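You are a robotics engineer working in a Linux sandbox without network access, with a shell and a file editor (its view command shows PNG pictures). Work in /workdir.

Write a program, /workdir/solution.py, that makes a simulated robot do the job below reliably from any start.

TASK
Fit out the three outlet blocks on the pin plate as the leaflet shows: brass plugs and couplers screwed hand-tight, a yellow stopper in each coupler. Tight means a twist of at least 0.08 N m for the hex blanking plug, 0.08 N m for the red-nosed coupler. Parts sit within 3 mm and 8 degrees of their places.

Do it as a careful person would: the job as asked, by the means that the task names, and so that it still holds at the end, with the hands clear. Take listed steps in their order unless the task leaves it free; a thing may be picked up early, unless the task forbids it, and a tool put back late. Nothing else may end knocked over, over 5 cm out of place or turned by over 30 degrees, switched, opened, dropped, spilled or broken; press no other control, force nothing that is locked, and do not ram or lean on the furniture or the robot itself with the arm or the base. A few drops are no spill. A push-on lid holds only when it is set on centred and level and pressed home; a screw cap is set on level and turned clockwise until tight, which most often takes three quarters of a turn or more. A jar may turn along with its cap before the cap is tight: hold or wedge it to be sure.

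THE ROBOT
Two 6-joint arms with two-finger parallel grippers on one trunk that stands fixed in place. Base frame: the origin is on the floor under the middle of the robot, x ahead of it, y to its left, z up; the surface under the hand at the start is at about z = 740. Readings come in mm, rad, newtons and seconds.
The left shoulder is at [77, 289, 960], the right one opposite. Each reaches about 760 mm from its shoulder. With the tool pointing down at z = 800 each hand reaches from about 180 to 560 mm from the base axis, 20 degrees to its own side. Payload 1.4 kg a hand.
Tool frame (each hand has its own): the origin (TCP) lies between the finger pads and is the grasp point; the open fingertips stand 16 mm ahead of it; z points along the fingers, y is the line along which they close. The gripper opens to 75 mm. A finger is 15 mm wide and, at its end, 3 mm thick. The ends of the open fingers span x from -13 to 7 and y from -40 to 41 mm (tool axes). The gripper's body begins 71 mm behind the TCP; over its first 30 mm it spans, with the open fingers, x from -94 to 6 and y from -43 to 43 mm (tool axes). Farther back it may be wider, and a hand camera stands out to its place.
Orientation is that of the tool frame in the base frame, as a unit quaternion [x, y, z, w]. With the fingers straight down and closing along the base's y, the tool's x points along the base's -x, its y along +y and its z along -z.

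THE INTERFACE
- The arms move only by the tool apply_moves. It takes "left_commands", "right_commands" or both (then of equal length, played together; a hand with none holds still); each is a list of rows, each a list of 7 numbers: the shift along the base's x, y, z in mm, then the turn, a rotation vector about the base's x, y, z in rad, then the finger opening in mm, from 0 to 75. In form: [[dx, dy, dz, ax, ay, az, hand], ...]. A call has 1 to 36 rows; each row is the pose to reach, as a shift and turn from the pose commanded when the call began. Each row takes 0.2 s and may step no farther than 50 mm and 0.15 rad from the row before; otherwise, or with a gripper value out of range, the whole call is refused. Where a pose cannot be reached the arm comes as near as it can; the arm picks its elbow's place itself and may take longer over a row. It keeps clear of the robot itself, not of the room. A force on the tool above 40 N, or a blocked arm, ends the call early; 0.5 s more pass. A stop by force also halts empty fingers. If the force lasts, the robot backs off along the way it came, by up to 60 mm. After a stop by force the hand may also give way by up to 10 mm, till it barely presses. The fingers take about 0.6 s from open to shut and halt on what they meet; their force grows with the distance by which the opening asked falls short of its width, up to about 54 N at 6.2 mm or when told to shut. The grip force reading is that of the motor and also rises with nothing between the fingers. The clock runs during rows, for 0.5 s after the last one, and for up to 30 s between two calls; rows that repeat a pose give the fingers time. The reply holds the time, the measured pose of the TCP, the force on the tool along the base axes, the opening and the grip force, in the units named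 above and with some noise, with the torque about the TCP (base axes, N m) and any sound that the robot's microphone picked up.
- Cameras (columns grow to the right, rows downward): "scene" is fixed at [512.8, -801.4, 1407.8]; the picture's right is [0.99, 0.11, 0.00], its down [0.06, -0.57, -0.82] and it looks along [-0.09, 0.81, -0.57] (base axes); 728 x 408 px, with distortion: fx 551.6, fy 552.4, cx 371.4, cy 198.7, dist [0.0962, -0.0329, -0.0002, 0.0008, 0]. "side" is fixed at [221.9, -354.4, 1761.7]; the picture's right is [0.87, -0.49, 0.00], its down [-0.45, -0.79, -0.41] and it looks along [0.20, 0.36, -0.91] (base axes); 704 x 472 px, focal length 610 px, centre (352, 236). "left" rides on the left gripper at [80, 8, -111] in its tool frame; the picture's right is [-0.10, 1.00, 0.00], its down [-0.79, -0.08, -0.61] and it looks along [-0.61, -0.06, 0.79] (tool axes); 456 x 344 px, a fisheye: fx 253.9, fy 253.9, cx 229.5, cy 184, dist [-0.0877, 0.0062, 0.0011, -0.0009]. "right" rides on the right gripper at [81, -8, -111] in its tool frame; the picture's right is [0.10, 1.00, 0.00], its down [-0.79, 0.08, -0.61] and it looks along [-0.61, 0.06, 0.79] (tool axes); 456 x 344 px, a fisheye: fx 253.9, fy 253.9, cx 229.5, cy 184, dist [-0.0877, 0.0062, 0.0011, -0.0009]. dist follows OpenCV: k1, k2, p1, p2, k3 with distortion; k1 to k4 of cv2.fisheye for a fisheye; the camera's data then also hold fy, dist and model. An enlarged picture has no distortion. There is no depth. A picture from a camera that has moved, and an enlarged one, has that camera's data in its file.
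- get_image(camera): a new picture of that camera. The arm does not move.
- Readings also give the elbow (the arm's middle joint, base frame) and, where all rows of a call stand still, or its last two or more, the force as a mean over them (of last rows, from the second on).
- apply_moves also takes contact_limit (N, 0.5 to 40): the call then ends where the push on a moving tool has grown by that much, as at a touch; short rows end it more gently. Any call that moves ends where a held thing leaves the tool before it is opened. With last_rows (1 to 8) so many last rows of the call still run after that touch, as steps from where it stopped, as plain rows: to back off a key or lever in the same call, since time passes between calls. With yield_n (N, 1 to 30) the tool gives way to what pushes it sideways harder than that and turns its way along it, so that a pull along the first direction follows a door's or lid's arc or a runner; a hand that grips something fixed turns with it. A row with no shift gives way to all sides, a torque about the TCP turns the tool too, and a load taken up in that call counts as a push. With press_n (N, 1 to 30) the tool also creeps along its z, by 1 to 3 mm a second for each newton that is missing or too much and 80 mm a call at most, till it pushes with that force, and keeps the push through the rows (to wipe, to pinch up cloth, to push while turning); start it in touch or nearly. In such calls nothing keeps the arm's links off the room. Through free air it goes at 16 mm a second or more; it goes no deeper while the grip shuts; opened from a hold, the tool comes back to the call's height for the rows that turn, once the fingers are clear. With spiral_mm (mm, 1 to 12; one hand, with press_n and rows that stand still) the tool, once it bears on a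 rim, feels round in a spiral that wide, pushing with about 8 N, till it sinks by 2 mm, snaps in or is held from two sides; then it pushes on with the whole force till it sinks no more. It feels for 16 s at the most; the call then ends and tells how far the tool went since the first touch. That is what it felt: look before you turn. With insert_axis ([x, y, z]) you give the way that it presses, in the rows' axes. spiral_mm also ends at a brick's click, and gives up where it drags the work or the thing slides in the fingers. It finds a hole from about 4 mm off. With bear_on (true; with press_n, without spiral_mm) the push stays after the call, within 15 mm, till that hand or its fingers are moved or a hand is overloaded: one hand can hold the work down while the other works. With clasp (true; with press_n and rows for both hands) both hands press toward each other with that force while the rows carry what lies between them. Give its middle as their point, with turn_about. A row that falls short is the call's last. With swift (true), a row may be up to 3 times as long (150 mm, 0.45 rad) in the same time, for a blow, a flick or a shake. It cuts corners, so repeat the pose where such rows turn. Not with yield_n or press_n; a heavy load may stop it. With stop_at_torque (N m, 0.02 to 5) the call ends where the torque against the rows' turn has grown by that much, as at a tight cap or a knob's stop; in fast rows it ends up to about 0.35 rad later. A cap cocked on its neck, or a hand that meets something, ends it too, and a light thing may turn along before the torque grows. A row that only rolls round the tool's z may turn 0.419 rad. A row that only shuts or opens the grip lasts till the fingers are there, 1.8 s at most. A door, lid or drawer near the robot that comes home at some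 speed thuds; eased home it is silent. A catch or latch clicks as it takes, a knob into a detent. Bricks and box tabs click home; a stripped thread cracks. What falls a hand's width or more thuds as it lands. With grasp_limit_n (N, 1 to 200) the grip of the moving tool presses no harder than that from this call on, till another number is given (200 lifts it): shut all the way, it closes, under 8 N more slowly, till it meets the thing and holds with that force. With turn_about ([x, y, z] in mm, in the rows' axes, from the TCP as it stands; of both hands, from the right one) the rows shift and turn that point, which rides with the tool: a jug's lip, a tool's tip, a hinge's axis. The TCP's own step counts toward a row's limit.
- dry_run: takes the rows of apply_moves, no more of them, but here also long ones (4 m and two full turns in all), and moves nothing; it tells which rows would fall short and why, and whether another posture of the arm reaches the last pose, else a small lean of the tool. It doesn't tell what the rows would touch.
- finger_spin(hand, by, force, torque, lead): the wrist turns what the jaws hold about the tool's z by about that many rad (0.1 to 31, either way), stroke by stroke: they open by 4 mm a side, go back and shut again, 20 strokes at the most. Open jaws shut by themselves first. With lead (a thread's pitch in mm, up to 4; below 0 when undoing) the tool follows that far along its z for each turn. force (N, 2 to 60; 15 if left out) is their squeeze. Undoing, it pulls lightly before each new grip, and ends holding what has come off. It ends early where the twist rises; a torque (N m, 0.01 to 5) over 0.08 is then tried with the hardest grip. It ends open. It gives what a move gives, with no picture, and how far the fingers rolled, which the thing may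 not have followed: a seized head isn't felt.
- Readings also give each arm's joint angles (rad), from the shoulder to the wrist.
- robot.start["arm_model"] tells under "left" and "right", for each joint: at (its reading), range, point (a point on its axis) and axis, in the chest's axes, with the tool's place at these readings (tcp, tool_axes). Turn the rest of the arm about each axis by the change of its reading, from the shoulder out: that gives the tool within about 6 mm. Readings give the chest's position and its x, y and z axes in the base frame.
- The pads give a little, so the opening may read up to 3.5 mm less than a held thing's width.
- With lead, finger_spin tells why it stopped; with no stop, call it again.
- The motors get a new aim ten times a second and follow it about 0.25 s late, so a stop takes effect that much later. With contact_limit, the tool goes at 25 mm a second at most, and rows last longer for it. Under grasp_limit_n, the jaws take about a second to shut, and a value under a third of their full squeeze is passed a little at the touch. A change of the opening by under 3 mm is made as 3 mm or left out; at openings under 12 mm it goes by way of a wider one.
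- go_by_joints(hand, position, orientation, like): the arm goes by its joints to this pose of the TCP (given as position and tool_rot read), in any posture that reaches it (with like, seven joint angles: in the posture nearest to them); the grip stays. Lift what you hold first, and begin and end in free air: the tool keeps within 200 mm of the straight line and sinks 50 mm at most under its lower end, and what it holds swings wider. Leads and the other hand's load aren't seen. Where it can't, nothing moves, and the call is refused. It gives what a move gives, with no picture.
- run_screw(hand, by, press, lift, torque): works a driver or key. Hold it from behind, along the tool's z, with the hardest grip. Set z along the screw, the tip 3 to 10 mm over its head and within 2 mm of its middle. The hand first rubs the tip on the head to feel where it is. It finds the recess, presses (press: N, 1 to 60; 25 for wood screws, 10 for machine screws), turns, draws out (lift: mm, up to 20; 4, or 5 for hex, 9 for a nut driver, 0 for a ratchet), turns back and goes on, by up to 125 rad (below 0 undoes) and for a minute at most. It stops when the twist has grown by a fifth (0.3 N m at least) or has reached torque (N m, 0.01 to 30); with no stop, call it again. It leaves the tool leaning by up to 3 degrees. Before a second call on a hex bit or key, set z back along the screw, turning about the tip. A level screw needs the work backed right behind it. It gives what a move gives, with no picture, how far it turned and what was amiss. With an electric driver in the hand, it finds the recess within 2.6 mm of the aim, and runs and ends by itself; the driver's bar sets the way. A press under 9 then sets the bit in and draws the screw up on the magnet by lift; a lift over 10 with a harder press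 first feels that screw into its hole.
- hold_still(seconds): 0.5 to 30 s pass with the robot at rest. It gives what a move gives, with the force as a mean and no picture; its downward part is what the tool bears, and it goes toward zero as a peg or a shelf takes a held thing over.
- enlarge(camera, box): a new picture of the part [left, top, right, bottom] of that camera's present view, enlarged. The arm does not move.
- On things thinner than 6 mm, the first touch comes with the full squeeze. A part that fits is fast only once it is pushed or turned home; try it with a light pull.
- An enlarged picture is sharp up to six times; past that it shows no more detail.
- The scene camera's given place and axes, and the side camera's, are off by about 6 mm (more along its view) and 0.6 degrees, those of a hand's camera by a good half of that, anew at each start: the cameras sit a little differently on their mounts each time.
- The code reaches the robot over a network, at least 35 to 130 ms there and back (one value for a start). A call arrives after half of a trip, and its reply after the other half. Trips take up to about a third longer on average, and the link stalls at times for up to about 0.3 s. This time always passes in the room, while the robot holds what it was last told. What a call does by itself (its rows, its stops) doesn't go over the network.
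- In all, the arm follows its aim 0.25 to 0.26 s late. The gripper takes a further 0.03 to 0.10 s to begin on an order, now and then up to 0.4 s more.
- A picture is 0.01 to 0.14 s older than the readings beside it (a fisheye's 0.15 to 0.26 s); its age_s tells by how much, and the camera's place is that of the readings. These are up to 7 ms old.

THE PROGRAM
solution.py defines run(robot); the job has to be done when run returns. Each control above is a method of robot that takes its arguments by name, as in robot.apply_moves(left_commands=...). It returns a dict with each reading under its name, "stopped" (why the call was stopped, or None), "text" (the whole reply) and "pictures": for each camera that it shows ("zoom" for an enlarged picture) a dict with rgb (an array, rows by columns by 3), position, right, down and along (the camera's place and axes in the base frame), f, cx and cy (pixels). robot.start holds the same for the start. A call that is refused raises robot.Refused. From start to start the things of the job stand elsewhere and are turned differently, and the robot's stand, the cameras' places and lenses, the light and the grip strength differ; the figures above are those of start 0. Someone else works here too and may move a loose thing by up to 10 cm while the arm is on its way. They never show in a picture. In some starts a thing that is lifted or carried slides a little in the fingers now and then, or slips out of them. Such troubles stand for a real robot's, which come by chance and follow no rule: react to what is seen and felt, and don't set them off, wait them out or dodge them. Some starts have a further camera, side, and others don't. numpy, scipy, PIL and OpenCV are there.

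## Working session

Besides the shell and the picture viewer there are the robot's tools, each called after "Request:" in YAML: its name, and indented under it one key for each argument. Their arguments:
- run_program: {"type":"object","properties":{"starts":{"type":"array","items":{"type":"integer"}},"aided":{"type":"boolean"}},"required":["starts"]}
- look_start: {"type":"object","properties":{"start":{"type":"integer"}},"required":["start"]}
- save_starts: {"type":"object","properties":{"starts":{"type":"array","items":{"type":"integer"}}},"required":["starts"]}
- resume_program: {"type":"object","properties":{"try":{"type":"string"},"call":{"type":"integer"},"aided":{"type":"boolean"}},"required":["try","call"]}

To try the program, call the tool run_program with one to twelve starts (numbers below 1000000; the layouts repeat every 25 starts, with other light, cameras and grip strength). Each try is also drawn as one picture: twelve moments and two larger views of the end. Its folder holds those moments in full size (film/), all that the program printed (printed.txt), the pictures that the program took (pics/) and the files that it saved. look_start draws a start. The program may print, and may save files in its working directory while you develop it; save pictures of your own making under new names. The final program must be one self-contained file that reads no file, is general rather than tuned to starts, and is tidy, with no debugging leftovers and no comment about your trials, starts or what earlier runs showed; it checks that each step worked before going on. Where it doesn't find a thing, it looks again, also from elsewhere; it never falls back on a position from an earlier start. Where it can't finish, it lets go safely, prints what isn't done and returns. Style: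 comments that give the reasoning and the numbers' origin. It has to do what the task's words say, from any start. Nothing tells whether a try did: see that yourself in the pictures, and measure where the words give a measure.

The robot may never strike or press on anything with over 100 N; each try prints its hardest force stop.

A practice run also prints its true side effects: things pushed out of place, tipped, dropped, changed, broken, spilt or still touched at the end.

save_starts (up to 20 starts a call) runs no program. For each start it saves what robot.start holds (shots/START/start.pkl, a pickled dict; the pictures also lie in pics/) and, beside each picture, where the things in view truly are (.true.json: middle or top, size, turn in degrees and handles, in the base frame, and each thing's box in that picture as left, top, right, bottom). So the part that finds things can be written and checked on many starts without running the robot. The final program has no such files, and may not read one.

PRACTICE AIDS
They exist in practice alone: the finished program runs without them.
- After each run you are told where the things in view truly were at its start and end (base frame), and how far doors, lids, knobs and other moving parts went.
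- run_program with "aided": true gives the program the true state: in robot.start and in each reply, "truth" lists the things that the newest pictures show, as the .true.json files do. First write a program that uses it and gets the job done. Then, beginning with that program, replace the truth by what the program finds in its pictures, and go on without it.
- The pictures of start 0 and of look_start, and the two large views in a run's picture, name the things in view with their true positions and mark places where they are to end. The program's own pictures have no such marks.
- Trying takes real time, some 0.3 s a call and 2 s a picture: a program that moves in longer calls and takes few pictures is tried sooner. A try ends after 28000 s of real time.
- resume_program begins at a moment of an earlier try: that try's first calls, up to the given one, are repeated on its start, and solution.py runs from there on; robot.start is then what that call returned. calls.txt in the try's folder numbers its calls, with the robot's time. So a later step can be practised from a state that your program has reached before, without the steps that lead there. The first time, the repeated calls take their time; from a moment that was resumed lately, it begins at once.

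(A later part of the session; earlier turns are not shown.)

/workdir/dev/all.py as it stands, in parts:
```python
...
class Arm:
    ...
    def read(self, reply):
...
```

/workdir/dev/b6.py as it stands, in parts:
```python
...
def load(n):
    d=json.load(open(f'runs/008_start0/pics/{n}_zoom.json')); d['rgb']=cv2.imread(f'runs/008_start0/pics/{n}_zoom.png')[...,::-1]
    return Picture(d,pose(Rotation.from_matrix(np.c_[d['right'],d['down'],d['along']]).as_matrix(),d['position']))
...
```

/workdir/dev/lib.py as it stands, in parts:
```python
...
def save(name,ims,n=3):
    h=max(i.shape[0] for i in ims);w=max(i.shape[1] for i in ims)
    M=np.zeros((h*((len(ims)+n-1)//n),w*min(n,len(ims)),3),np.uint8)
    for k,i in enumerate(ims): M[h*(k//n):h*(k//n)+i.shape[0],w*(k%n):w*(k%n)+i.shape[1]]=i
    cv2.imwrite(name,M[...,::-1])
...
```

```bash
cd /workdir && cat dev/src/40_arm.py dev/xhelp.py dev/hooks.py dev/build.py
```

```text
# ---------------------------------------------------------------- an arm

OPEN = 75.0
# A finger's sections from tip to root: z, x from, x to, thickness (tool axes).
FINGER = np.array([[16, -6, 6.3, 3], [-10, -30, 6.3, 7], [-33, -51, 6.3, 15], [-44, -66, 6.3, 19], [-54, -95, 6.3, 22], [-71, -95, 6.3, 22]])
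BODY = np.array([[x, y, z] for x in (-94, 7) for y in (-45, 45) for z in (-60, -101)], float)


def finger_points(opening, side, grow=0.0):
    return np.array([[x, side * (opening / 2 + y), z + grow] for z, x0, x1, thick in FINGER
                     for x in (x0 - grow, x1 + grow) for y in (-grow, thick + grow)])


def fingertip_edges(opening):
    """The fingertips' outline as the hand camera sees it: the pad's slant and end, the tip and the back."""
    rows = []
    for side in (-1, 1):
        corners = np.array([[-21, 0, -1.6], [-6, 0, 14.4], [5.8, 0, 14.4], [5.8, 1.2, 14.4], [6.2, 1.6, 14.9], [6.2, 2.7, 14.9],
                            [6.3, 3.25, 12.4], [6.3, 6.6, -7.6]])
        corners = (corners + opening / 2 * Y) * [1, side, 1]
        for i, outwards, spacing in ((0, -side * Y, 1.5), (1, -side * Y, 1), (2, Z + X, 0.25), (4, Z + X, 0.25), (6, side * Y, 1.2)):
            rows.append(line_edges(corners[i], corners[i + 1], outwards, spacing))
    return np.concatenate(rows)


def with_midpoints(points):
    """A convex body's corners and points between them, since a fisheye bends its edges."""
    return ((points[:, None] + points[None]) / 2).reshape(-1, 3)


class Arm:
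    """Moves one arm in the board's frame.

    The readings are the motors'. A Kalman filter, fed by the hand camera's pictures of the bench, keeps what
    separates them from the truth: an offset per joint, the place of the arm's foot, and a rest that belongs to
    the present posture and fades as the arm moves on.
    """

    DOUBT = np.r_[np.array([2, 3, 4, 4, 3, 3]) * DEG, 30, 30, 20, 0.7 * DEG, 0.7 * DEG, 3 * DEG]
    REST = np.r_[1.0, 1.0, 0.7, 0.25 * DEG, 0.25 * DEG, 0.2 * DEG]
    # Friction leaves each joint this far behind its aim.
    FRICTION = np.array([0.15, 0.60, 0.35, 0.30, 0.30, 0.35]) * DEG
    STIFFNESS = np.array([80, 80, 80, 10, 10, 10])  # N m for each rad that a joint is short of its aim

    def __init__(self, robot, hand):
        self.robot, self.hand, self.side = robot, hand, SIDE[hand]
        self.q = None
        self.read(robot.start)
        lens = robot.start["pictures"][hand]
        axes = Rotation.from_matrix(np.c_[lens["right"], lens["down"], lens["along"]]).as_matrix()
        self.mount = inv(forward(self.side, self.q)) @ pose(axes, lens["position"])
        self.wide = Picture(lens, np.eye(4))
        self.foot = np.eye(4)
        self.errors = np.zeros(18)
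        self.doubt = np.diag(np.r_[self.DOUBT, self.REST] ** 2)
        self.aim, self.grip = self.q.copy(), OPEN
        self.bias, self.way = np.zeros(6), np.zeros(6)
        self.load, self.lost_aim = 0.0, False

    # ---- where it is

    def read(self, reply):
        last = self.q
        turn = Rotation.from_quat(reply[self.hand + "_tool_rot"]).as_matrix()
        self.q = inverse(self.side, pose(turn, reply[self.hand + "_position"]))
        self.opening = reply[self.hand + "_grip_width"]
        self.force = np.array(reply.get(self.hand + "_mean force", reply[self.hand + "_ft_force"]))
        self.torque = np.array(reply[self.hand + "_ft_torque"])
        if last is not None:
            kept = np.exp(-np.abs(self.q - last).sum() / 0.8 - 0.03)
            fade = np.r_[np.ones(12), np.full(6, kept)]
            self.errors *= fade
            self.doubt = self.doubt * np.outer(fade, fade) + np.diag(np.r_[np.zeros(12), (1 - kept ** 2) * self.REST ** 2])
        return reply

    def mounting(self, errors):
        pivot = pose(p=shoulder(self.side))
        return self.foot @ pivot @ step(errors[6:12]) @ inv(pivot)

    def tool_at(self, q, errors=None):
        errors = self.errors if errors is None else errors
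        return self.mounting(errors) @ forward(self.side, q + errors[:6]) @ step(errors[12:])

    @property
    def tool(self):
        return self.tool_at(self.q)

    def joints_for(self, T):
        return inverse(self.side, inv(self.mounting(self.errors)) @ T @ inv(step(self.errors[12:]))) - self.errors[:6]

    # ---- looking

    def picture(self, box=None):
        if box is None:
            data = self.robot.get_image(camera=self.hand)["pictures"][self.hand]
        else:
            data = self.robot.enlarge(camera=self.hand, box=box)["pictures"]["zoom"]
        return Picture(data, self.tool @ self.mount)

    def masked(self, picture):
        for body in (BODY, finger_points(self.opening, 1, 2), finger_points(self.opening, -1, 2)):
            picture.hide(apply(inv(self.mount), with_midpoints(body)))
        return picture

    def enlarged(self, point, radius):
        """An enlarged picture of a ball round a point, or None if that is out of view."""
        self.wide.eye = self.tool @ self.mount
        centre = self.wide.project(point)
        half = max(radius * self.wide.scale(point), 38)  # a smaller box would be enlarged beyond sharpness
        if not self.wide.sees(centre):
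            return None
        box = np.r_[np.maximum(centre - half, 0), np.minimum(centre + half, self.wide.size)]
        return self.picture(box.round().astype(int).tolist())

    def locate(self, pictures, outline=bench_edges):
        """Corrects the tool's pose, and the pictures' with it, by the bench's edges in them."""
        eye = self.tool @ self.mount
        J = slopes(lambda errors: gap(eye, self.tool_at(self.q, errors) @ self.mount), self.errors, np.full(18, 1e-4))[1]
        prior = J @ self.doubt @ J.T
        # The bench is fitted in the expected camera's frame, so its motion there is the camera's, reversed.
        for picture in pictures:
            picture.eye = np.eye(4)
        pixels = 3 * np.sqrt(np.trace(prior[:3, :3]) + 200 ** 2 * np.trace(prior[3:, 3:])) * pictures[0].focal[0] / 200
        reaches = [reach for reach in (30, 18, 10) if reach < 1.3 * pixels] + [6, 4, 3]
        fit = Fit(pictures, lambda point: moved_edges(inv(eye), outline(apply(eye, point))), np.eye(4),
                  np.linalg.cholesky(prior), reaches)
        good = fit.count >= 40 and fit.share > 0.4
        if good:
            gain = self.doubt @ J.T @ np.linalg.inv(prior)
            self.errors = self.errors + gain @ gap(fit.pose, np.eye(4))
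            self.doubt = self.doubt - gain @ (prior - fit.spread) @ gain.T + np.diag(np.r_[np.zeros(12), self.REST / 6] ** 2)
        for picture in pictures:
            picture.eye = self.tool @ self.mount
        self.fit = fit
        return good

    def look(self):
        picture = self.masked(self.picture())
        return picture if self.locate([picture]) else None

    def find_fingers(self):
        """Corrects the camera's place on the hand by where the open fingertips show."""
        for picture, doubt, reaches in ((self.picture, 4, (16, 12, 8, 5, 3, 2)),
                                        (lambda: self.enlarged(apply(self.tool, 5 * Z), 52), 1, (5, 3, 3))):
            picture = picture()
            picture.eye = self.mount
            fit = Fit([picture], lambda _: fingertip_edges(self.opening), np.eye(4), doubt * np.eye(6)[:, :3], reaches)
            if fit.share < 0.5:
                return False
            self.mount = inv(fit.pose) @ self.mount
        self.fit = fit
        return True

    def find_board(self):
        picture = self.masked(self.picture())
        # A camera that is 6 degrees off still looks at the board, so the doubt is a turn about it as well as a shift.
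        fits = []
        for board in list(board_guesses(picture)):
            eye = inv(board) @ self.tool @ self.mount
            view = Picture.__new__(Picture)
            view.__dict__.update(picture.__dict__, eye=np.eye(4))
            fit = Fit([view], lambda point: moved_edges(inv(eye), bench_edges(apply(eye, point))), np.eye(4),
                      np.diag(np.r_[20, 20, 20, np.full(3, 4 * DEG)]), (30, 24, 18, 12, 8, 5, 3, 3))
            fits.append((fit.count, fit.share, eye @ inv(fit.pose)))
        if not fits:
            return False
        count, share, eye = max(fits, key=lambda fit: fit[0])
        if count < 120 or share < 0.5:
            return False
        # First the foot is set so that the tool is roughly right; the filter then shares out what is left.
        tool, read = eye @ inv(self.mount), forward(self.side, self.q)
        turn = rot(heading((tool[:3, :3] @ read[:3, :3].T)[:, 0]) * Z)
        self.foot = pose(turn, (tool[:3, 3] - turn @ read[:3, 3]) * [1, 1, 0])
        for _ in range(4):
            now = self.tool
            J = slopes(lambda errors: gap(now, self.tool_at(self.q, errors)), self.errors, np.full(18, 1e-4))[1]
            gain = self.doubt @ J.T @ np.linalg.inv(J @ self.doubt @ J.T)
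            self.errors = gain @ (gap(now, tool) + J @ self.errors)
        self.doubt = self.doubt - 0.995 * gain @ J @ self.doubt
        return self.locate([picture])

    # ---- moving

    def jacobian(self, q, point=(0, 0, 0)):
        """How a point of the tool shifts and the tool turns, in the board's axes, for each joint's turn."""
        back = self.tool_at(q)[:3, :3].T

        def state(q):
            T = self.tool_at(q)
            return np.r_[apply(T, point), cv2.Rodrigues(T[:3, :3] @ back)[0].ravel()]
        return slopes(state, q, np.full(6, 1e-4))[1]

    def strain(self, q, force, torque=(0, 0, 0), point=(0, 0, 0)):
        """How far the aims must lead the joints for the tool to exert this force (N) and torque (N m) at a point."""
        return self.jacobian(q, point).T @ np.r_[np.asarray(force) / 1000, torque] / self.STIFFNESS

    def send(self, aims, **options):
        """Plays joint aims as rows. Gives whether they ran to their end."""
        steps = [self.aim]
        for aim in aims:
            x = gap(forward(self.side, steps[-1]), forward(self.side, aim))
            count = int(max(np.linalg.norm(x[:3]) / 46, np.linalg.norm(x[3:]) / 0.14)) + 1
            steps += list(np.linspace(steps[-1], aim, count + 1)[1:])
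        for first in range(1, len(steps), 36):
            start = forward(self.side, self.aim)
            rows = [[*(T[:3, 3] - start[:3, 3]), *rotvec(T[:3, :3] @ start[:3, :3].T), self.grip]
                    for T in (forward(self.side, aim) for aim in steps[first:first + 36])]
            self.reply = self.read(self.robot.apply_moves(**{self.hand + "_commands": np.round(rows, 5).tolist()}, **options))
            self.aim = steps[first:first + 36][-1]
            if self.reply["stopped"] is not None:
                self.aim, self.lost_aim = self.q.copy(), True
                return False
        return True

    def follow(self, path, lead=None, rest=2, **options):
        """Runs through joint angles, each joint led by what friction and load keep it behind, and by `lead`."""
        aims, last = [], self.q
        for i, q in enumerate(path):
            self.way = np.where(np.abs(q - last) > 0.02 * DEG, np.sign(q - last), self.way)
            aims.append(q + self.bias + self.way * self.FRICTION + (0 if lead is None else lead[i]))
            if self.load:
                aims[-1] += self.strain(q, self.load * Z)
            last = q
        return self.send(aims + aims[-1:] * rest, **options)

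    def paced(self, path_at, speed):
        """Samples a path of joint angles over 0..1 into rows, easing in and out. Speed is in mm a row."""
        poses = [forward(self.side, path_at(share)) for share in np.linspace(0, 1, 9)]
        gaps = np.array([gap(a, b) for a, b in zip(poses, poses[1:])])
        length = 8 * np.maximum(np.linalg.norm(gaps[:, :3], axis=1), 330 * np.linalg.norm(gaps[:, 3:], axis=1)).max()
        count = int(np.ceil(1.3 * length / speed)) + 1
        t = np.arange(1, count + 1) / count
        return [path_at(share) for share in t - 0.3 * np.sin(2 * np.pi * t) / (2 * np.pi)]

    def swing(self, q, speed=34):
        start = self.q
        done = self.follow(self.paced(lambda share: start + share * (q - start), speed))
        if done and self.lost_aim:
            self.aim, self.lost_aim = self.aim - (q - self.q), False
        elif done:
            self.bias += 0.2 * (q - self.q)
        return done

    def line(self, T, speed=15, **options):
        start = self.tool
        return self.follow(self.paced(lambda share: self.joints_for(blend(start, T, share)), speed), **options)

    def trim(self, T, point=(0, 0, 0), within=0.4, tries=6):
        """Brings a point of the tool over its place at the pose T, and the tool to T's heading.

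        The big joints stick and then slip by millimetres, so the wrist alone does this. That tilts the tool by a
        third of a degree for each mm.
        """
        for _ in range(tries):
            now = self.tool
            off = np.r_[(apply(T, point) - apply(now, point))[:2], rotvec(T[:3, :3] @ now[:3, :3].T)[2]]
            if np.linalg.norm(off[:2]) < within and abs(off[2]) < within * 1.5 * DEG:
                return True
            J = self.jacobian(self.q, point)[[0, 1, 5], 3:] * [[1], [1], [30]]
            short = np.linalg.solve(J.T @ J + 25 * np.eye(3), J.T @ (off * [1, 1, 30]))
            way = np.sign(short) * (np.abs(short) * [240, 170, 38] > 0.5 * within)
            aim = self.aim.copy()
            aim[3:] += np.abs(way) * (short + (way - self.way[3:]) * 0.7 * self.FRICTION[3:])
            self.way[3:] = np.where(way != 0, way, self.way[3:])
            self.send([aim, aim])
        return False

    def set_grip(self, opening, rows=3, **options):
        self.grip = opening
        return self.send([self.aim] * rows, **options)

    def press(self, T, force, point=(0, 0, 0), speed=2, rest=2):
        """Goes straight to T while the force that the tool exerts at a point builds up."""
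        start = self.tool
        path = self.paced(lambda share: self.joints_for(blend(start, T, share)), speed)
        lead = self.strain(path[-1], force, point=point)
        return self.follow(path + path[-1:] * 3, [0 * lead] * len(path) + [lead / 3, 2 * lead / 3, lead], rest)
PICS = []
def snap(A, point, r, tag):
    z = A.enlarged(point, r)
    if z is not None: PICS.append(dict(tag=tag, rgb=z.rgb, f=z.focal[0], cx=z.centre[0] + .5, cy=z.centre[1] + .5, eye=z.eye, tool=A.tool, mount=A.mount, opening=A.opening, hand=A.hand)); pickle.dump(PICS, open('zooms.pkl', 'wb'))
    return z
def things(A, name):
    r = A.robot.get_image(camera='side' if 'side' in A.robot.start['pictures'] else 'scene')
    return [((np.array(t['centre']) - BOARD0).tolist(), t['yaw'], t['tilt']) for t in r['truth'] if t['name'].startswith(name)]
def setup(robot):
    global BOARD0
    L, R = Arm(robot, 'left'), Arm(robot, 'right')
    BOARD0 = np.array([t for t in robot.start['truth'] if 'board' in t['name']][0]['centre']) * [1, 1, 0]
    for A, B in ((L, R), (R, L)):
        B.swing(inverse(B.side, pose(tool_turn(0), [250, 450 * B.side, 1000])))
        A.swing(inverse(A.side, pose(tool_turn(0), [330, 150 * A.side, 960])))
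        log('fingers', A.find_fingers(), A.fit.share, A.mount[:3, 3])
        log('board', A.find_board(), A.fit.count, A.fit.share)
        for p, a in (((-20, 80, 900), (-.7, .2)), ((0, 120, 880), (.5, .3))):
            A.swing(A.joints_for(pose(tool_turn(a[0] * A.side, a[1]), np.array(p) * [1, A.side, 1]))); A.look()
    return L, R
def park(A): A.swing(inverse(A.side, pose(tool_turn(0), [250, 450 * A.side, 1000])))
def inhand(A, shape, held, r=34, tag='held'):
    z = snap(A, apply(A.tool @ held, [0, 0, getattr(shape, 'length', 52) / 2]), r, tag)
    A.masked(z); z.eye = A.mount
    fit = Fit([z], shape.outline, held, np.diag([2, 2, 2, .04, .04, .1]), (24, 16, 10, 6, 4, 3))
    log('  inhand', fit.count, fit.share, gap(held, fit.pose)[:3], np.degrees(gap(held, fit.pose)[3:]), A.opening)
    return fit.pose
def state(A, held, goal, tag):
    x = gap(goal, A.tool @ held); now = A.tool @ held
    log(' ', tag, (now - goal)[:3, 3], 'tilt', np.degrees(now[:2, 2]), 'yaw %.1f' % np.degrees(heading(now[:3, 0])), 'F', A.force, 'T', A.torque, 'lag', np.degrees(A.aim - A.q), 'w %.1f' % A.opening, A.reply['stopped'] or '', [l for l in A.reply['text'].split('\n') if 'sound' in l or 'heard' in l])
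def grab(A, T, opening):
    A.grip = opening
    A.swing(A.joints_for(shifted(T, (0, 0, 70)))); A.look()
    A.line(shifted(T, (0, 0, 25))); A.look(); A.trim(T)
    A.line(T, 8); log('  at grasp', gap(T, A.tool)[:3]); A.trim(T, within=.8)
    A.set_grip(0, 4); at = A.tool; log('  closed', A.opening, A.reply[A.hand + '_gripper_force'], gap(T, at)[:3])
    return at

def checkpoint(name, *arms):
    pickle.dump(([{k: v for k, v in A.__dict__.items() if k not in ('robot', 'reply', 'fit', 'wide')} | {'lens': (A.wide.focal, A.wide.centre, A.wide.warp)} for A in arms], BOARD0), open(name + '.state', 'wb'))
    log('checkpoint', name, arms[0].robot.hold_still(seconds=.5)['time_s'])
def restore(robot):
    global BOARD0
    import base64
    ds, BOARD0 = pickle.loads(base64.b64decode(STATE)); out = []
    for d in ds:
        A = Arm.__new__(Arm); A.__dict__.update(d); A.robot = robot; A.reply = robot.start
        A.wide = Picture(robot.get_image(camera=A.hand)['pictures'][A.hand], np.eye(4)); out.append(A)
    return out
PAD = np.array([-1., 0, 8])
def grasp_at(point, yaw, lean): return pose(tool_turn(yaw, lean), point) @ pose(p=-PAD)
def wrench(A, point):
    tau = (A.aim - A.q - A.bias) * A.STIFFNESS
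    return np.linalg.solve(A.jacobian(A.q, point).T * [.001, .001, .001, 1, 1, 1], tau)
def insert(A, shape, held, G, hover=4, depth=3, force=6):
    goal = G @ inv(held); tip = held[:3, 3]
    A.swing(A.joints_for(shifted(goal, (0, 0, 45)))); A.look(); state(A, held, G, 'above')
    A.line(shifted(goal, (0, 0, hover + 2)), 8); A.look(); A.trim(goal, tip); A.look(); state(A, held, G, 'hover')
    snap(A, G[:3, 3] + 8 * Z, 36, 'hover')
    A.trim(goal, tip); state(A, held, G, 'trim')
    A.press(shifted(goal, (0, 0, -depth)), -force * Z, tip); state(A, held, G, 'pressed')
def turn(A, held, G, by, force):
    start = A.tool; tip = held[:3, 3]; about = apply(start, tip)
    path = [A.joints_for(turned(start, s * by * Z, about)) for s in np.linspace(0, 1, int(abs(by) / .11) + 2)[1:]]
    A.follow(path, [A.strain(q, -force * Z, point=tip) for q in path], rest=1)
    return heading((A.tool[:3, :3] @ start[:3, :3].T)[:, 0])
def base_dir(A, v): return forward(A.side, A.q)[:3, :3] @ A.tool[:3, :3].T @ np.array(v, float)
def twist(A, point):
    """force and twist that best explain the lags, friction-weighted"""
    J = A.jacobian(A.q, point).T * [.001, .001, .001, 1, 1, 1]
    M = J[:, [0, 1, 2, 5]] / (A.STIFFNESS * A.FRICTION)[:, None]
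    return np.linalg.lstsq(M, (A.aim - A.q - A.bias - A.way * A.FRICTION) / A.FRICTION, rcond=None)[0]
def hull(shape):
    return np.concatenate([shape.radius * 1.08 * ring(np.arange(12) * np.pi / 6) + h * Z for h in (-.5, shape.length + .5)])
def measure(A, shape, held, seat, port, tag='m', r=50, doubt=(1, 1, 1, .02, .02, .05)):
    """relative measure of the held part and the block in one zoom"""
    z = snap(A, apply(seat, [port[0] - seat[0, 3], 0, 26]) * .6 + .4 * apply(seat, [0, 0, 26]), r, tag)
    A.masked(z); z.eye = A.mount
    fit = Fit([z], shape.outline, held, np.diag(doubt), (10, 6, 4, 3))
    z.hide(apply(inv(A.mount) @ fit.pose, hull(shape)))
    before = A.tool
    ok = A.locate([z], lambda e: np.concatenate([moved_edges(seat, BLOCK_SHAPE.outline(apply(inv(seat), e)))]))
    PICS[-1].update(held=fit.pose, tool=A.tool, eye=A.tool @ A.mount); pickle.dump(PICS, open('zooms.pkl', 'wb'))
    log('    see', tag, 'part', fit.count, '%.2f' % fit.share, gap(held, fit.pose)[:3], np.degrees(gap(held, fit.pose)[3:]), 'block', ok, A.fit.count, '%.2f' % A.fit.share, (A.tool - before)[:3, 3])
    return fit.pose
def brief(A, held, G, tag):
    now = A.tool @ held
    log(' ', tag, (now - G)[:3, 3], 'tilt', np.degrees(now[:2, 2]), 'yaw %.1f' % np.degrees(heading(now[:3, 0])), 'lag', np.degrees(A.aim - A.q - A.bias), 'F', A.force, A.reply['stopped'] or '')
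def lean_on(A, q, force, tip, rows=3):
    aim = q + A.bias + A.strain(q, force, point=tip)
    A.send(list(np.linspace(A.aim, aim, rows + 1)[1:]) + [aim])
def loosen(A, s=2.5): A.doubt[12:, 12:] += np.diag(np.r_[s, s, s * .5, np.full(3, s * .25 * DEG)] ** 2)
def seek(R, shape, held, G, seat, N=4):
    tip = held[:3, 3]; goal = G @ inv(held)
    R.line(shifted(goal, (0, 0, -1)), 4); brief(R, held, G, 'down')
    lean_on(R, R.joints_for(shifted(goal, (0, 0, -1))), -N * Z, tip); brief(R, held, G, 'press')
    for attempt in range(6):
        loosen(R); h2 = measure(R, shape, held, seat, G[:3, 3], doubt=(.3, .3, .3, .005, .005, .02)); brief(R, h2, G, 'SEEN')
        now = R.tool @ h2
        if now[2, 3] < G[2, 3] - 2: return True
        way = unit((G - now)[:3, 3] * [1, 1, 0]); q = R.joints_for(shifted(G, -2 * Z) @ inv(h2))
        for f in (.3, .45, .6, .75, .9, 1.2):
            lean_on(R, q, -N * Z + f * N * way, tip); brief(R, h2, G, '  slide %.1f' % f)
            at = (R.tool @ h2 - G)[:3, 3]
            if at[2] < -2 or at @ way > 1.5: break
        lean_on(R, R.q, -N * Z, tip)
def sounds(A): return [l for l in A.reply['text'].split('\n') if 'sound' in l or 'heard' in l or 'hear' in l]
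def strokes(R, shape, held, G, seat, name, by=-120 * DEG, N=3):
    tip = held[:3, 3]; S = R.tool; about = apply(S, tip)
    def path(sink): return [R.joints_for(shifted(turned(S, s * by * Z, about), -sink * Z)) for s in np.linspace(0, 1, 17)]
    sink = 0
    for k in range(20):
        P = path(sink)
        ok = R.follow(P[1:], [R.strain(q, -N * Z, point=tip) for q in P[1:]], rest=1, stop_at_torque=.2)
        brief(R, held, G, 'turn %d' % k); log('     ', sounds(R), R.torque, R.opening, R.reply['time_s'], things(R, name) if k % 2 == 0 or not ok else '')
        if not ok or R.opening < 10: break
        sink += .445 + (k == 0)
        R.follow([P[-1]], rest=0); R.set_grip(36, 1)
        R.follow(path(sink)[-2::-1])
        R.set_grip(0, 1, grasp_limit_n=20)
import pickle, time
LOG = open('log.txt', 'w')
T0 = time.time()
def log(*a):
    np.set_printoptions(precision=2, suppress=True, linewidth=200)
    print(*[f'{x:.2f}' if isinstance(x, float) else x for x in a], file=LOG, flush=True)
def keep(r): return {k: v for k, v in r.items() if k not in ('text', 'truth', 'pictures')}
import sys,glob
parts=sorted(glob.glob('/workdir/dev/src/*.py'))
s=''.join(open(p).read() for p in parts)
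import base64
for extra in sys.argv[1:]: s+='\n\n'+(('STATE = %r\n'%base64.b64encode(open(extra,'rb').read())) if extra.endswith('.state') else open(extra).read())
open('/workdir/solution.py','w').write(s)
compile(s,'solution.py','exec')
import os; os.chdir('/tmp'); exec(compile(s,'solution.py','exec'),{'__name__':'x'})
```

```bash
cd /workdir && cat dev/e12.py dev/e13.py dev/e5.py dev/e11.py dev/lib.py dev/ba.py dev/f1.py dev/mont.py
```

```text
def vantage(A, point, distance):
    yaw, lean = (a.ravel() for a in np.meshgrid(np.arange(-80, 81, 10) * DEG, np.arange(-.3, .7, .05)))
    R = tool_turn(yaw, lean); sight = np.array([-.26, 0, .966])
    T = pose(R, point - R @ (A.mount[:3, 3] + distance * sight))
    q = A.joints_for(T)
    cost = np.abs(lean - .05) + .4 * np.abs(yaw) + 8 * np.maximum(.25 - joint_room(q), 0)
    return q[cost.argmin()], cost.min()
def rec(A, P, tag, **kw):
    PICS.append(dict(tag=tag, rgb=P.rgb, f=P.focal[0], fy=P.focal[1], cx=P.centre[0] + .5, cy=P.centre[1] + .5, eye=P.eye, tool=A.tool, mount=A.mount, opening=A.opening, hand=A.hand, **kw))
    if P.warp is not None: PICS[-1].update(model='fisheye', dist=list(P.warp[3::-1]))
def run(robot):
    global BOARD0
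    L, R = Arm(robot, 'left'), Arm(robot, 'right')
    TR = {}
    def note(r):
        for t in r.get('truth', []): TR[t['name'], tuple(np.round(np.array(t['centre']) / 8))] = t
    note(robot.start)
    BOARD0 = np.array([t for t in robot.start['truth'] if 'board' in t['name']][0]['centre']) * [1, 1, 0]
    tiles = [np.array([x, y, 750.]) for y in (-310, -155, 0, 155, 310) for x in (-150, 0, 150)]
    for A, B in ((L, R), (R, L)):
        park(B)
        A.swing(inverse(A.side, pose(tool_turn(0), [330, 150 * A.side, 960])))
        log('fingers', A.find_fingers(), A.fit.share, A.mount[:3, 3])
        ok = A.find_board(); log('board', ok, A.fit.count, A.fit.share)
        if not ok: continue
        todo = [t for t in tiles if (t[1] + BOARD0[1] > 0) == (A.side > 0)]
        todo.sort(key=lambda t: (t[0], abs(t[1] + BOARD0[1] - 190 * A.side)))
        zoomed = set()
        while todo:
            q, cost = vantage(A, todo[0], 270); A.swing(q)
            W = A.masked(A.picture()); before = A.tool; ok = A.locate([W]); log('look', todo[0], cost, ok, A.fit.count, A.fit.share, (A.tool - before)[:3, 3], np.degrees(A.q)); rec(A, W, 'wide', ok=ok)
            left = []
            for i, t in enumerate(todo):
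                pts = t + np.array([[x, y, 0] for x in (-75, 0, 75) for y in (-78, 0, 78)])
                seen = W.sees(W.project(pts)).mean()
                if i == 0 or (seen > .85 and np.linalg.norm(t - W.eye[:3, 3]) < 400):
                    z = A.enlarged(t, 105); log('   tile', t, seen)
                    if z is not None: rec(A, z, 'tile', at=t, ok=ok)
                    for k, th in TR.items():
                        c = np.array(th['centre']) - BOARD0
                        if k not in zoomed and np.abs(c - t)[:2].max() < 78 and th['size'][0] < 110 and W.sees(W.project(c)):
                            z = A.enlarged(c, 60 if 'block' in th['name'] else 36); zoomed.add(k)
                            if z is not None: rec(A, z, 'thing', thing=th, at=c, ok=ok)
                else: left.append(t)
            todo = left
    pickle.dump(dict(pics=PICS, board=BOARD0, truth=list(TR.values())), open('survey.pkl', 'wb'))
def measure(A, shape, held, seat, port, tag='m', r=50, doubt=(1, 1, 1, .02, .02, .05)):
    z = snap(A, port - 12 * Z, 50, tag)
    A.masked(z); z.eye = A.mount
    fit = Fit([z], shape.outline, held, np.diag(doubt), (10, 6, 4, 3))
    z.hide(apply(inv(A.mount) @ fit.pose, hull(shape)))
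    before = A.tool; C = pose(p=(70, 0, 782))
    def ref(e):
        rows = COUPLER_SHAPE.outline(e - C[:3, 3]); rows = rows[rows[:, 2] > 25]
        return np.concatenate([moved_edges(seat, BLOCK_SHAPE.outline(apply(inv(seat), e))), moved_edges(C, rows)])
    ok = A.locate([z], ref)
    PICS[-1].update(held=fit.pose, tool=A.tool, eye=A.tool @ A.mount); pickle.dump(PICS, open('zooms.pkl', 'wb'))
    log('    see', tag, 'part', fit.count, '%.2f' % fit.share, gap(held, fit.pose)[:3], np.degrees(gap(held, fit.pose)[3:]), 'block', ok, A.fit.count, '%.2f' % A.fit.share, (A.tool - before)[:3, 3])
    return fit.pose
def run(robot):
    L, R = restore(robot); R.lost_aim = False; G = R.G
    held = inv(pose(tool_turn(0, .4), (0, 0, 20)) @ pose(p=(1, 0, -8))) @ pose(p=(-2.5, -.2, 3.6))
    loosen(R); held = measure(R, STOPPER_SHAPE, held, SEATS[1], G[:3, 3], doubt=(2, 1, 2, .02, .04, .001)); brief(R, held, G, 'hover'); log(things(R, 'yellow'), things(R, 'red'))
    ok = seek(R, STOPPER_SHAPE, held, G, SEATS[1], N=3); log(ok, things(R, 'yellow'))
    tip = held[:3, 3]
    for N in (6, 10, 15, 20, 28):
        lean_on(R, R.q, -N * Z, tip); brief(R, held, G, 'push %d' % N); log(sounds(R), things(R, 'yellow'))
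    loosen(R); held = measure(R, STOPPER_SHAPE, held, SEATS[1], G[:3, 3]); brief(R, held, G, 'home')
    lean_on(R, R.q, 0 * Z, tip); brief(R, held, G, 'free')
    for N in (3, 6):
        lean_on(R, R.q, N * Z, tip); brief(R, held, G, 'pull %d' % N); log(sounds(R), things(R, 'yellow'), things(R, 'red'))
    lean_on(R, R.q, -20 * Z, tip); brief(R, held, G, 'push'); lean_on(R, R.q, -2 * Z, tip)
    R.set_grip(34, 1); R.line(shifted(R.tool, 25 * Z)); snap(R, G[:3, 3], 30, 'done'); log(things(R, 'yellow'))
def screw(A, shape, held, G, out, opening, strokes, force=5):
    for k in range(strokes):
        for part in range(3):
            t = turn(A, held, G, -40 * DEG, force)
            log('   stroke', k, 'turned %.1f' % np.degrees(t), (A.tool @ held - G)[:3, 3], 'tilt', np.degrees((A.tool @ held)[:2, 2]), 'wrench', wrench(A, held[:3, 3]), A.torque, 'w %.1f' % A.opening, A.reply['stopped'] or '')
            if wrench(A, held[:3, 3])[5] < -.3: log('tight'); return
        z = (A.tool @ held)[2, 3]
        A.follow([A.q]); A.set_grip(opening)
        if k in (0, 3): snap(A, G[:3, 3] + 8 * Z, 36, 'open')
        P = pose(rot((out + 60 * DEG) * Z), (*G[:2, 3], z)) @ inv(held0)
        start = A.tool; about = G[:3, 3]
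        A.follow([A.joints_for(turned(blend(start, turned(P, -120 * DEG * Z, about), s), s * 120 * DEG * Z, about)) for s in np.linspace(0, 1, 18)[1:]])
        A.trim(P, held[:3, 3], .8); A.set_grip(0)
def run(robot):
    global held0
    L, R = setup(robot); park(R)
    B = pose(p=(85, 200, BOARD_TOP))
    T = grasp_at((85, 200, BOARD_TOP + 13), 0, .25)
    at = grab(L, T, 72); held = inv(at) @ B
    L.load = 2.6; L.line(shifted(T, (0, 0, 60)))
    held = inhand(L, BLOCK_SHAPE, held, 55)
    insert(L, BLOCK_SHAPE, held, SEATS[1], 11, 0)
    L.load = 0; L.follow([L.q]); L.set_grip(72); L.line(shifted(L.tool, (0, 0, 50))); park(L)
    checkpoint('block', L, R)
    B = pose(rot(-90 * DEG * Z), (0, -285, BOARD_TOP))
    T = grasp_at((0, -285, BOARD_TOP + 21), 0, .4)
    at = grab(R, T, 36); held = inv(at) @ B
    R.line(shifted(T, (0, 0, 60))); held = inhand(R, PLUG_SHAPE, held, 24)
    out = 40 * DEG
    held0 = held = held @ pose(rot(90 * DEG * Z))
    G = pose(rot((out + 60 * DEG) * Z), (29.9, 0, 789.5))
    insert(R, PLUG_SHAPE, held, G)
    checkpoint('mouth', L, R)
    screw(R, PLUG_SHAPE, held, G, out, 32, 24)
    R.follow([R.q]); R.set_grip(40); R.line(shifted(R.tool, (0, 0, 40))); R.look(); snap(R, G[:3, 3] + 8 * Z, 36, 'done')
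    park(R); log(things(L, 'twin'), things(L, 'hex'))
    checkpoint('plug', L, R)
def run(robot):
    L, R = restore(robot); R.lost_aim = False
    R.set_grip(36, 1, grasp_limit_n=200); R.line(shifted(R.tool, 60 * Z)); R.look()
    B = pose(rot(-90 * DEG * Z), (85, -230, BOARD_TOP))
    T = grasp_at((85, -230, BOARD_TOP + 33), 0, .5)
    at = grab(R, T, 36); held = inv(at) @ B
    R.line(shifted(T, (0, 0, 60))); held = inhand(R, COUPLER_SHAPE, held, 36)
    held = held @ pose(rot(90 * DEG * Z))
    G = pose(rot((40 + 60) * DEG * Z), (70, 0, 789.5))
    goal = G @ inv(held)
    R.swing(R.joints_for(shifted(goal, (0, 0, 45)))); log(R.look() is not None, np.degrees(R.q))
    R.line(shifted(goal, (0, 0, 12)), 8); log(R.look() is not None); loosen(R); held = measure(R, COUPLER_SHAPE, held, SEATS[1], G[:3, 3], r=58); brief(R, held, G, 'hover')
    ok = seek(R, COUPLER_SHAPE, held, G, SEATS[1]); log(ok, things(R, 'red'))
    R.held, R.G = held, G; checkpoint('csunk', L, R)
    if not ok: return
    strokes(R, COUPLER_SHAPE, held, G, SEATS[1], 'red'); R.lost_aim = False
    R.set_grip(36, 1, grasp_limit_n=200); R.line(shifted(R.tool, 60 * Z)); R.look(); snap(R, G[:3, 3] + 20 * Z, 50, 'coupler in')
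    B = pose(rot(-90 * DEG * Z), (-85, -230, BOARD_TOP))
    T = grasp_at((-85, -230, BOARD_TOP + 20), 0, .4)
    at = grab(R, T, 36); held = inv(at) @ B
    R.line(shifted(T, (0, 0, 60))); held = inhand(R, STOPPER_SHAPE, held, 24)
    R.held = held = held @ pose(rot(90 * DEG * Z))
    R.G = G = pose(rot(40 * DEG * Z), (70, 0, 832)); goal = G @ inv(held)
    R.line(shifted(T, (0, 0, 130))); R.swing(R.joints_for(shifted(goal, (0, 0, 45)))); R.look(); log(np.degrees(R.q))
    R.line(shifted(goal, (0, 0, 12)), 8); R.look(); snap(R, G[:3, 3] - 10 * Z, 60, 'stopper'); snap(R, G[:3, 3], 24, 'stopper')
    checkpoint('stopper', L, R)
import glob,pickle,json,sys
exec(compile(''.join(open(p).read() for p in sorted(glob.glob('/workdir/dev/src/*.py'))),'/workdir/dev/all.py','exec'))
open('/workdir/dev/all.py','w').write(''.join(open(p).read() for p in sorted(glob.glob('/workdir/dev/src/*.py'))))
np.set_printoptions(precision=2,suppress=True,linewidth=190)
def truth(s):
    T={}
    for f in glob.glob(f'/workdir/shots/{s}/pics/*.true.json'):
        for t in json.load(open(f))['things']: T[(t['name'],tuple(t['centre']))]=t
    return list(T.values())
def board_of(s): return np.array([t['centre'] for t in truth(s) if 'board' in t['name']][0])*[1,1,0]
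class Still:
    class Refused(Exception): pass
    def __init__(s,n): s.start=pickle.load(open(f'/workdir/shots/{n}/start.pkl','rb'))
    def get_image(s,camera): return s.start
def save(name,ims,n=3):
    h=max(i.shape[0] for i in ims);w=max(i.shape[1] for i in ims)
    M=np.zeros((h*((len(ims)+n-1)//n),w*min(n,len(ims)),3),np.uint8)
    for k,i in enumerate(ims): M[h*(k//n):h*(k//n)+i.shape[0],w*(k%n):w*(k%n)+i.shape[1]]=i
    cv2.imwrite(name,M[...,::-1])
def dots(im,uv,c=(255,0,0),r=0):
    for u in np.atleast_2d(uv):
        if np.isfinite(u).all() and np.abs(u).max()<5000: cv2.circle(im,(int(round(u[0])),int(round(u[1]))),r,c,-1)
    return im
from scipy.optimize import least_squares
def bundle(views, rows_of, theta, free, names, rounds=(6,4,3,3), sig=.4, prior=None):
    """views: list of [picture, pose]; rows_of(theta, eye, key)->rows with the same count for all theta"""
    theta=np.array(theta,float); free=np.array(free)
    for reach in rounds:
        M=[]
        for P,T in views:
            seen=inv(P.eye)@T; eye=inv(seen)[:3,3]; rows=rows_of(theta,eye)
            px,n=across(P,moved_edges(seen,rows)); ok,off=find_edges(P,px,n,rows[:,9:],reach); ok&=P.sees(px)
            M.append((P,seen,eye,ok,(px+off[:,None]*n)[ok],n[ok]))
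        def one(m,th,x):
            P,seen,eye,ok,tg,n=m
            return ((P.pixels(apply(seen@step(x),rows_of(th,eye)[ok,:3]))-tg)*n).sum(1)
        X_=np.zeros((len(M),6)); 
        for it in range(4):
            H=np.eye(len(free))*1e-1; g=np.zeros(len(free)); keep=[]; allr=[]
            for m,x in zip(M,X_):
                def f(v):
                    th=theta.copy(); th[free]+=v[6:]; return one(m,th,x+v[:6])
                r,J=slopes(f,np.zeros(6+len(free)),np.r_[1e-3,1e-3,1e-3,1e-5,1e-5,1e-5,np.full(len(free),1e-3)])
                s=max(sig,(reach-2)/3); w=1/(1+(r/s)**2)**2/s**2; A=J.T@(J*w[:,None]); b=J.T@(w*r); A[:6,:6]+=np.diag([.01]*3+[100]*3)
                Ai=np.linalg.inv(A[:6,:6]); H+=A[6:,6:]-A[6:,:6]@Ai@A[:6,6:]; g+=b[6:]-A[6:,:6]@Ai@b[:6]; keep.append((Ai,A[:6,6:],b[:6])); allr.append(r)
            d=-np.linalg.solve(H,g); theta[free]+=d
            for x,(Ai,B,b) in zip(X_,keep): x-=Ai@(b+B@d)
        for v,x in zip(views,X_): v[1]=v[1]@step(x)
    sd=np.sqrt(np.diag(np.linalg.inv(H))); r=np.concatenate(allr)
    print('inliers',(np.abs(r)<1).mean().round(2),'med',np.median(np.abs(r)).round(2),' '.join(f'{names[i]}={theta[i]:.2f}({s:.2f})' for i,s in zip(free,sd)))
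    return theta
def masked(d):
    P=Picture(d,d['eye'])
    for body in (BODY, finger_points(d['opening'], 1, 1), finger_points(d['opening'], -1, 1)): P.hide(apply(inv(d['mount']), with_midpoints(body)))
    return P
def overlay(P,rows,T,k=1.5):
    im=cv2.resize(P.rgb,None,fx=k,fy=k,interpolation=cv2.INTER_CUBIC)
    return dots(im,(P.project(apply(T,rows[:,:3]))+.5)*k-.5,(0,255,255),1 if k>1.9 else 0)[::-1,::-1]
exec(open('/workdir/dev/lib.py').read()); exec(open('dev/ba.py').read())
import time
KEY={'twin':BLOCK,'hex ':PLUG,'red-':COUPLER,'yell':STOPPER}
kind=KEY[sys.argv[1].ljust(4)]; ims=[]; FOUND=[]
for f in sorted(glob.glob('runs/022_*/survey.pkl')):
    D=pickle.load(open(f,'rb'))
    for d in D['pics']:
        if d['tag']=='thing' and KEY.get(d['thing']['name'][:4]) is kind:
            P=masked(d); px=P.project(d['at'])
            if not P.sees(px): continue
            if kind.tint!=BRASS:
                t=cv2.GaussianBlur(P.tints()[kind.tint]*P.clear,(0,0),4*P.scale(d['at'])); v,u=np.indices(t.shape); t[np.hypot(u-px[0],v-px[1])>1.2*kind.size*P.scale(d['at'])]=0
                px=np.array(np.unravel_index(t.argmax(),t.shape)[::-1],float)
            t0=time.time(); (s,T),res=identify(P,kind,px)
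            print(len(ims),f[14:16],'%.2f'%s,apply(T,kind.centre)-d['at'],'tilt %.0f/%d'%(np.degrees(np.arccos(T[2,2])),d['thing']['tilt']),np.array([r[0] for r in res]),'%.1fs'%(time.time()-t0))
            FOUND.append((d,T,s)); Q=P.facing(apply(T,kind.centre),kind.size+4,110/(kind.size+4))
            ims.append(overlay(Q,kind.outline(apply(inv(T),P.eye[:3,3])),T,1))
save('/tmp/m.png',ims,7)
pickle.dump(FOUND,open('/tmp/found_%s.pkl'%kind.name,'wb'))
import sys
from PIL import Image
out=sys.argv[1]; n=int(sys.argv[2]); sc=float(sys.argv[3]); fs=sys.argv[4:]
ims=[Image.open(f).convert('RGB') for f in fs]
ims=[i.resize((int(i.width*sc),int(i.height*sc)),Image.LANCZOS) for i in ims]
w=max(i.width for i in ims);h=max(i.height for i in ims)
M=Image.new('RGB',(w*n,h*((len(ims)+n-1)//n)))
for k,i in enumerate(ims): M.paste(i,(w*(k%n),h*(k//n)))
M.save(out)
```

```bash
cd /workdir && ls start0/pics shots/3/pics && python3 dev/mont.py /tmp/m.png 2 1 start0/pics/000_scene.png start0/pics/000_side.png shots/16/pics/*_scene.png shots/10/pics/*_scene.png && cat dev/tab.py && python3 -c "
import json,glob
for t in json.load(open(glob.glob('shots/16/pics/*scene.true.json')[0]))['things']: print(t)
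"
```

```text
shots/3/pics:
000_left.json
000_left.png
000_left.true.json
000_right.json
000_right.png
000_right.true.json
000_scene.json
000_scene.png
000_scene.true.json
000_side.json
000_side.png
000_side.true.json

start0/pics:
000_left.json
000_left.png
000_right.json
000_right.png
000_scene.json
000_scene.png
000_side.json
000_side.png
import json,glob,pickle,sys
for s in range(25):
    T={}
    for f in glob.glob(f'shots/{s}/pics/*.true.json'):
        for t in json.load(open(f))['things']:
            T[(t['name'],tuple(t['centre']))]=t
    d=pickle.load(open(f'shots/{s}/start.pkl','rb'))
    print('==',s,list(d['pictures']),d['pictures']['scene']['position'],d['left_position'],d['right_position'],d['chest position'])
    by={}
    for k in sorted(T):
        t=T[k]; by.setdefault(t['name'],[]).append('(%d,%d,%d y%d t%d)'%(*t['centre'],t['yaw'],t['tilt']))
    for n,v in by.items(): print('   ',n[:12],' '.join(v))
{'name': 'twin-port outlet block', 'centre': [418.0, 185.0, 765.0], 'size': [100.0, 51.0, 26.0], 'yaw': 0.0, 'tilt': 0, 'foot_top_z': [752.0, 778.0], 'box': [336, 291, 403, 342]}
{'name': 'yellow dust stopper', 'centre': [175.0, -199.0, 749.0], 'size': [18.0, 18.0, 19.0], 'yaw': 101.0, 'tilt': 0, 'foot_top_z': [740.0, 759.0], 'box': [396, 147, 404, 157]}
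{'name': 'twin-port outlet block', 'centre': [418.0, 272.0, 765.0], 'size': [100.0, 51.0, 26.0], 'yaw': 0.0, 'tilt': 0, 'foot_top_z': [752.0, 778.0], 'box': [358, 335, 431, 394]}
{'name': 'yellow dust stopper', 'centre': [266.0, -82.0, 761.0], 'size': [18.0, 18.0, 19.0], 'yaw': 30.0, 'tilt': 0, 'foot_top_z': [752.0, 771.0], 'box': [382, 183, 391, 194]}
{'name': 'twin-port outlet block', 'centre': [190.0, 152.0, 764.0], 'size': [100.0, 51.0, 26.0], 'yaw': 104.0, 'tilt': 19, 'foot_top_z': [740.0, 788.0], 'box': [457, 234, 514, 284]}
{'name': 'yellow dust stopper', 'centre': [260.0, -300.0, 761.0], 'size': [18.0, 18.0, 19.0], 'yaw': -90.0, 'tilt': 0, 'foot_top_z': [752.0, 771.0], 'box': [345, 128, 353, 136]}
{'name': 'hex blanking plug', 'centre': [512.0, -144.0, 751.0], 'size': [19.0, 22.0, 22.0], 'yaw': 123.0, 'tilt': 0, 'foot_top_z': [740.0, 762.0], 'box': [256, 199, 268, 213]}
{'name': 'red-nosed coupler', 'centre': [525.0, -62.0, 749.0], 'size': [20.0, 20.0, 50.0], 'yaw': 16.0, 'tilt': 89, 'foot_top_z': [735.0, 764.0], 'box': [256, 225, 278, 248]}
{'name': 'hex blanking plug', 'centre': [345.0, -245.0, 763.0], 'size': [19.0, 22.0, 22.0], 'yaw': -90.0, 'tilt': 0, 'foot_top_z': [752.0, 774.0], 'box': [319, 148, 328, 158]}
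{'name': 'red-nosed coupler', 'centre': [482.0, -274.0, 762.0], 'size': [20.0, 20.0, 50.0], 'yaw': -19.0, 'tilt': 91, 'foot_top_z': [752.0, 772.0], 'box': [255, 152, 265, 172]}
{'name': 'hex blanking plug', 'centre': [181.0, -352.0, 749.0], 'size': [19.0, 22.0, 22.0], 'yaw': 96.0, 'tilt': 90, 'foot_top_z': [735.0, 764.0], 'box': [365, 117, 376, 124]}
{'name': 'red-nosed coupler', 'centre': [430.0, -300.0, 777.0], 'size': [20.0, 20.0, 50.0], 'yaw': -90.0, 'tilt': 0, 'foot_top_z': [752.0, 802.0], 'box': [273, 133, 284, 154]}
{'name': 'outlet parts board', 'centre': [345.0, -15.0, 749.0], 'size': [660.0, 300.0, 18.0], 'yaw': -90.0, 'tilt': 0, 'foot_top_z': [740.0, 758.0], 'box': [245, 121, 539, 411]}
{'name': 'pin plate', 'centre': [387.0, -15.0, 762.0], 'size': [270.0, 110.0, 20.0], 'yaw': -90.0, 'tilt': 0, 'foot_top_z': [752.0, 772.0], 'box': [294, 178, 401, 291]}
{'name': 'outlet block leaflet', 'centre': [672.0, -36.0, 873.0], 'size': [420.0, 193.0, 265.0], 'yaw': -90.0, 'tilt': 0, 'foot_top_z': [740.0, 1005.0], 'box': [86, 88, 275, 409]}
```

View /tmp/m.png

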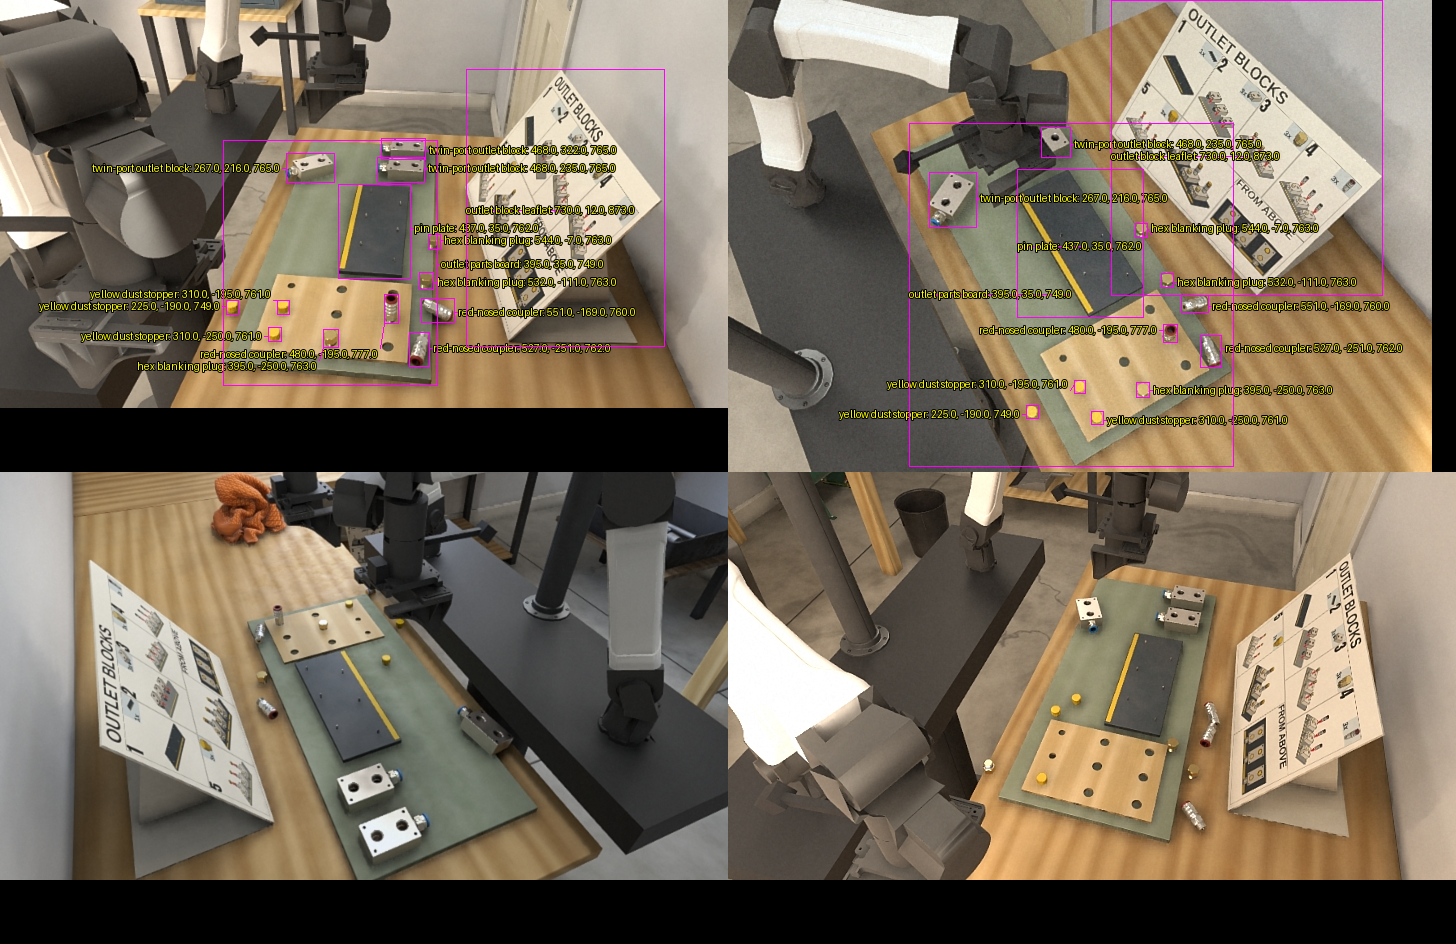

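```bash
cd /workdir && cat > dev/g0.py <<'EOF'
exec(open('/workdir/dev/lib.py').read()); exec(open('dev/ba.py').read())
ims=[]
for f in sorted(glob.glob('runs/022_*/survey.pkl')):
    D=pickle.load(open(f,'rb'))
    W=[d for d in D['pics'] if d['tag']=='wide']
    print(f,len(W),D['board'],[ (d['hand'][0],d['ok']) for d in W])
    if f[14:16] in sys.argv[1:]: ims+=[d['rgb'][::-1,::-1] for d in W]
save('/tmp/m.png',ims,4)
EOF
python3 dev/g0.py 41 38
```

```text
runs/022_start25/survey.pkl 6 [395.  35.   0.] [('l', True), ('l', True), ('l', True), ('r', True), ('r', True), ('r', True)]
runs/022_start27/survey.pkl 6 [395.  85.   0.] [('l', True), ('l', True), ('l', True), ('r', True), ('r', True), ('r', True)]
runs/022_start30/survey.pkl 9 [445. 135.   0.] [('l', True), ('l', True), ('l', True), ('l', True), ('l', True), ('l', True), ('r', True), ('r', True), ('r', True)]
runs/022_start32/survey.pkl 11 [395. -15.   0.] [('l', True), ('l', True), ('l', True), ('l', True), ('l', True), ('r', True), ('r', True), ('r', True), ('r', True), ('r', True), ('r', True)]
runs/022_start38/survey.pkl 6 [395.  85.   0.] [('l', True), ('l', True), ('l', True), ('r', True), ('r', True), ('r', True)]
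runs/022_start41/survey.pkl 6 [345. -15.   0.] [('l', True), ('l', True), ('l', True), ('r', True), ('r', True), ('r', True)]
runs/022_start42/survey.pkl 6 [395. -65.   0.] [('l', True), ('l', True), ('l', True), ('r', True), ('r', True), ('r', True)]
runs/022_start43/survey.pkl 6 [445.  85.   0.] [('l', True), ('l', True), ('l', True), ('r', True), ('r', True), ('r', True)]
runs/022_start47/survey.pkl 8 [345.  35.   0.] [('l', True), ('l', True), ('l', True), ('l', True), ('l', True), ('r', True), ('r', True), ('r', True)]
```

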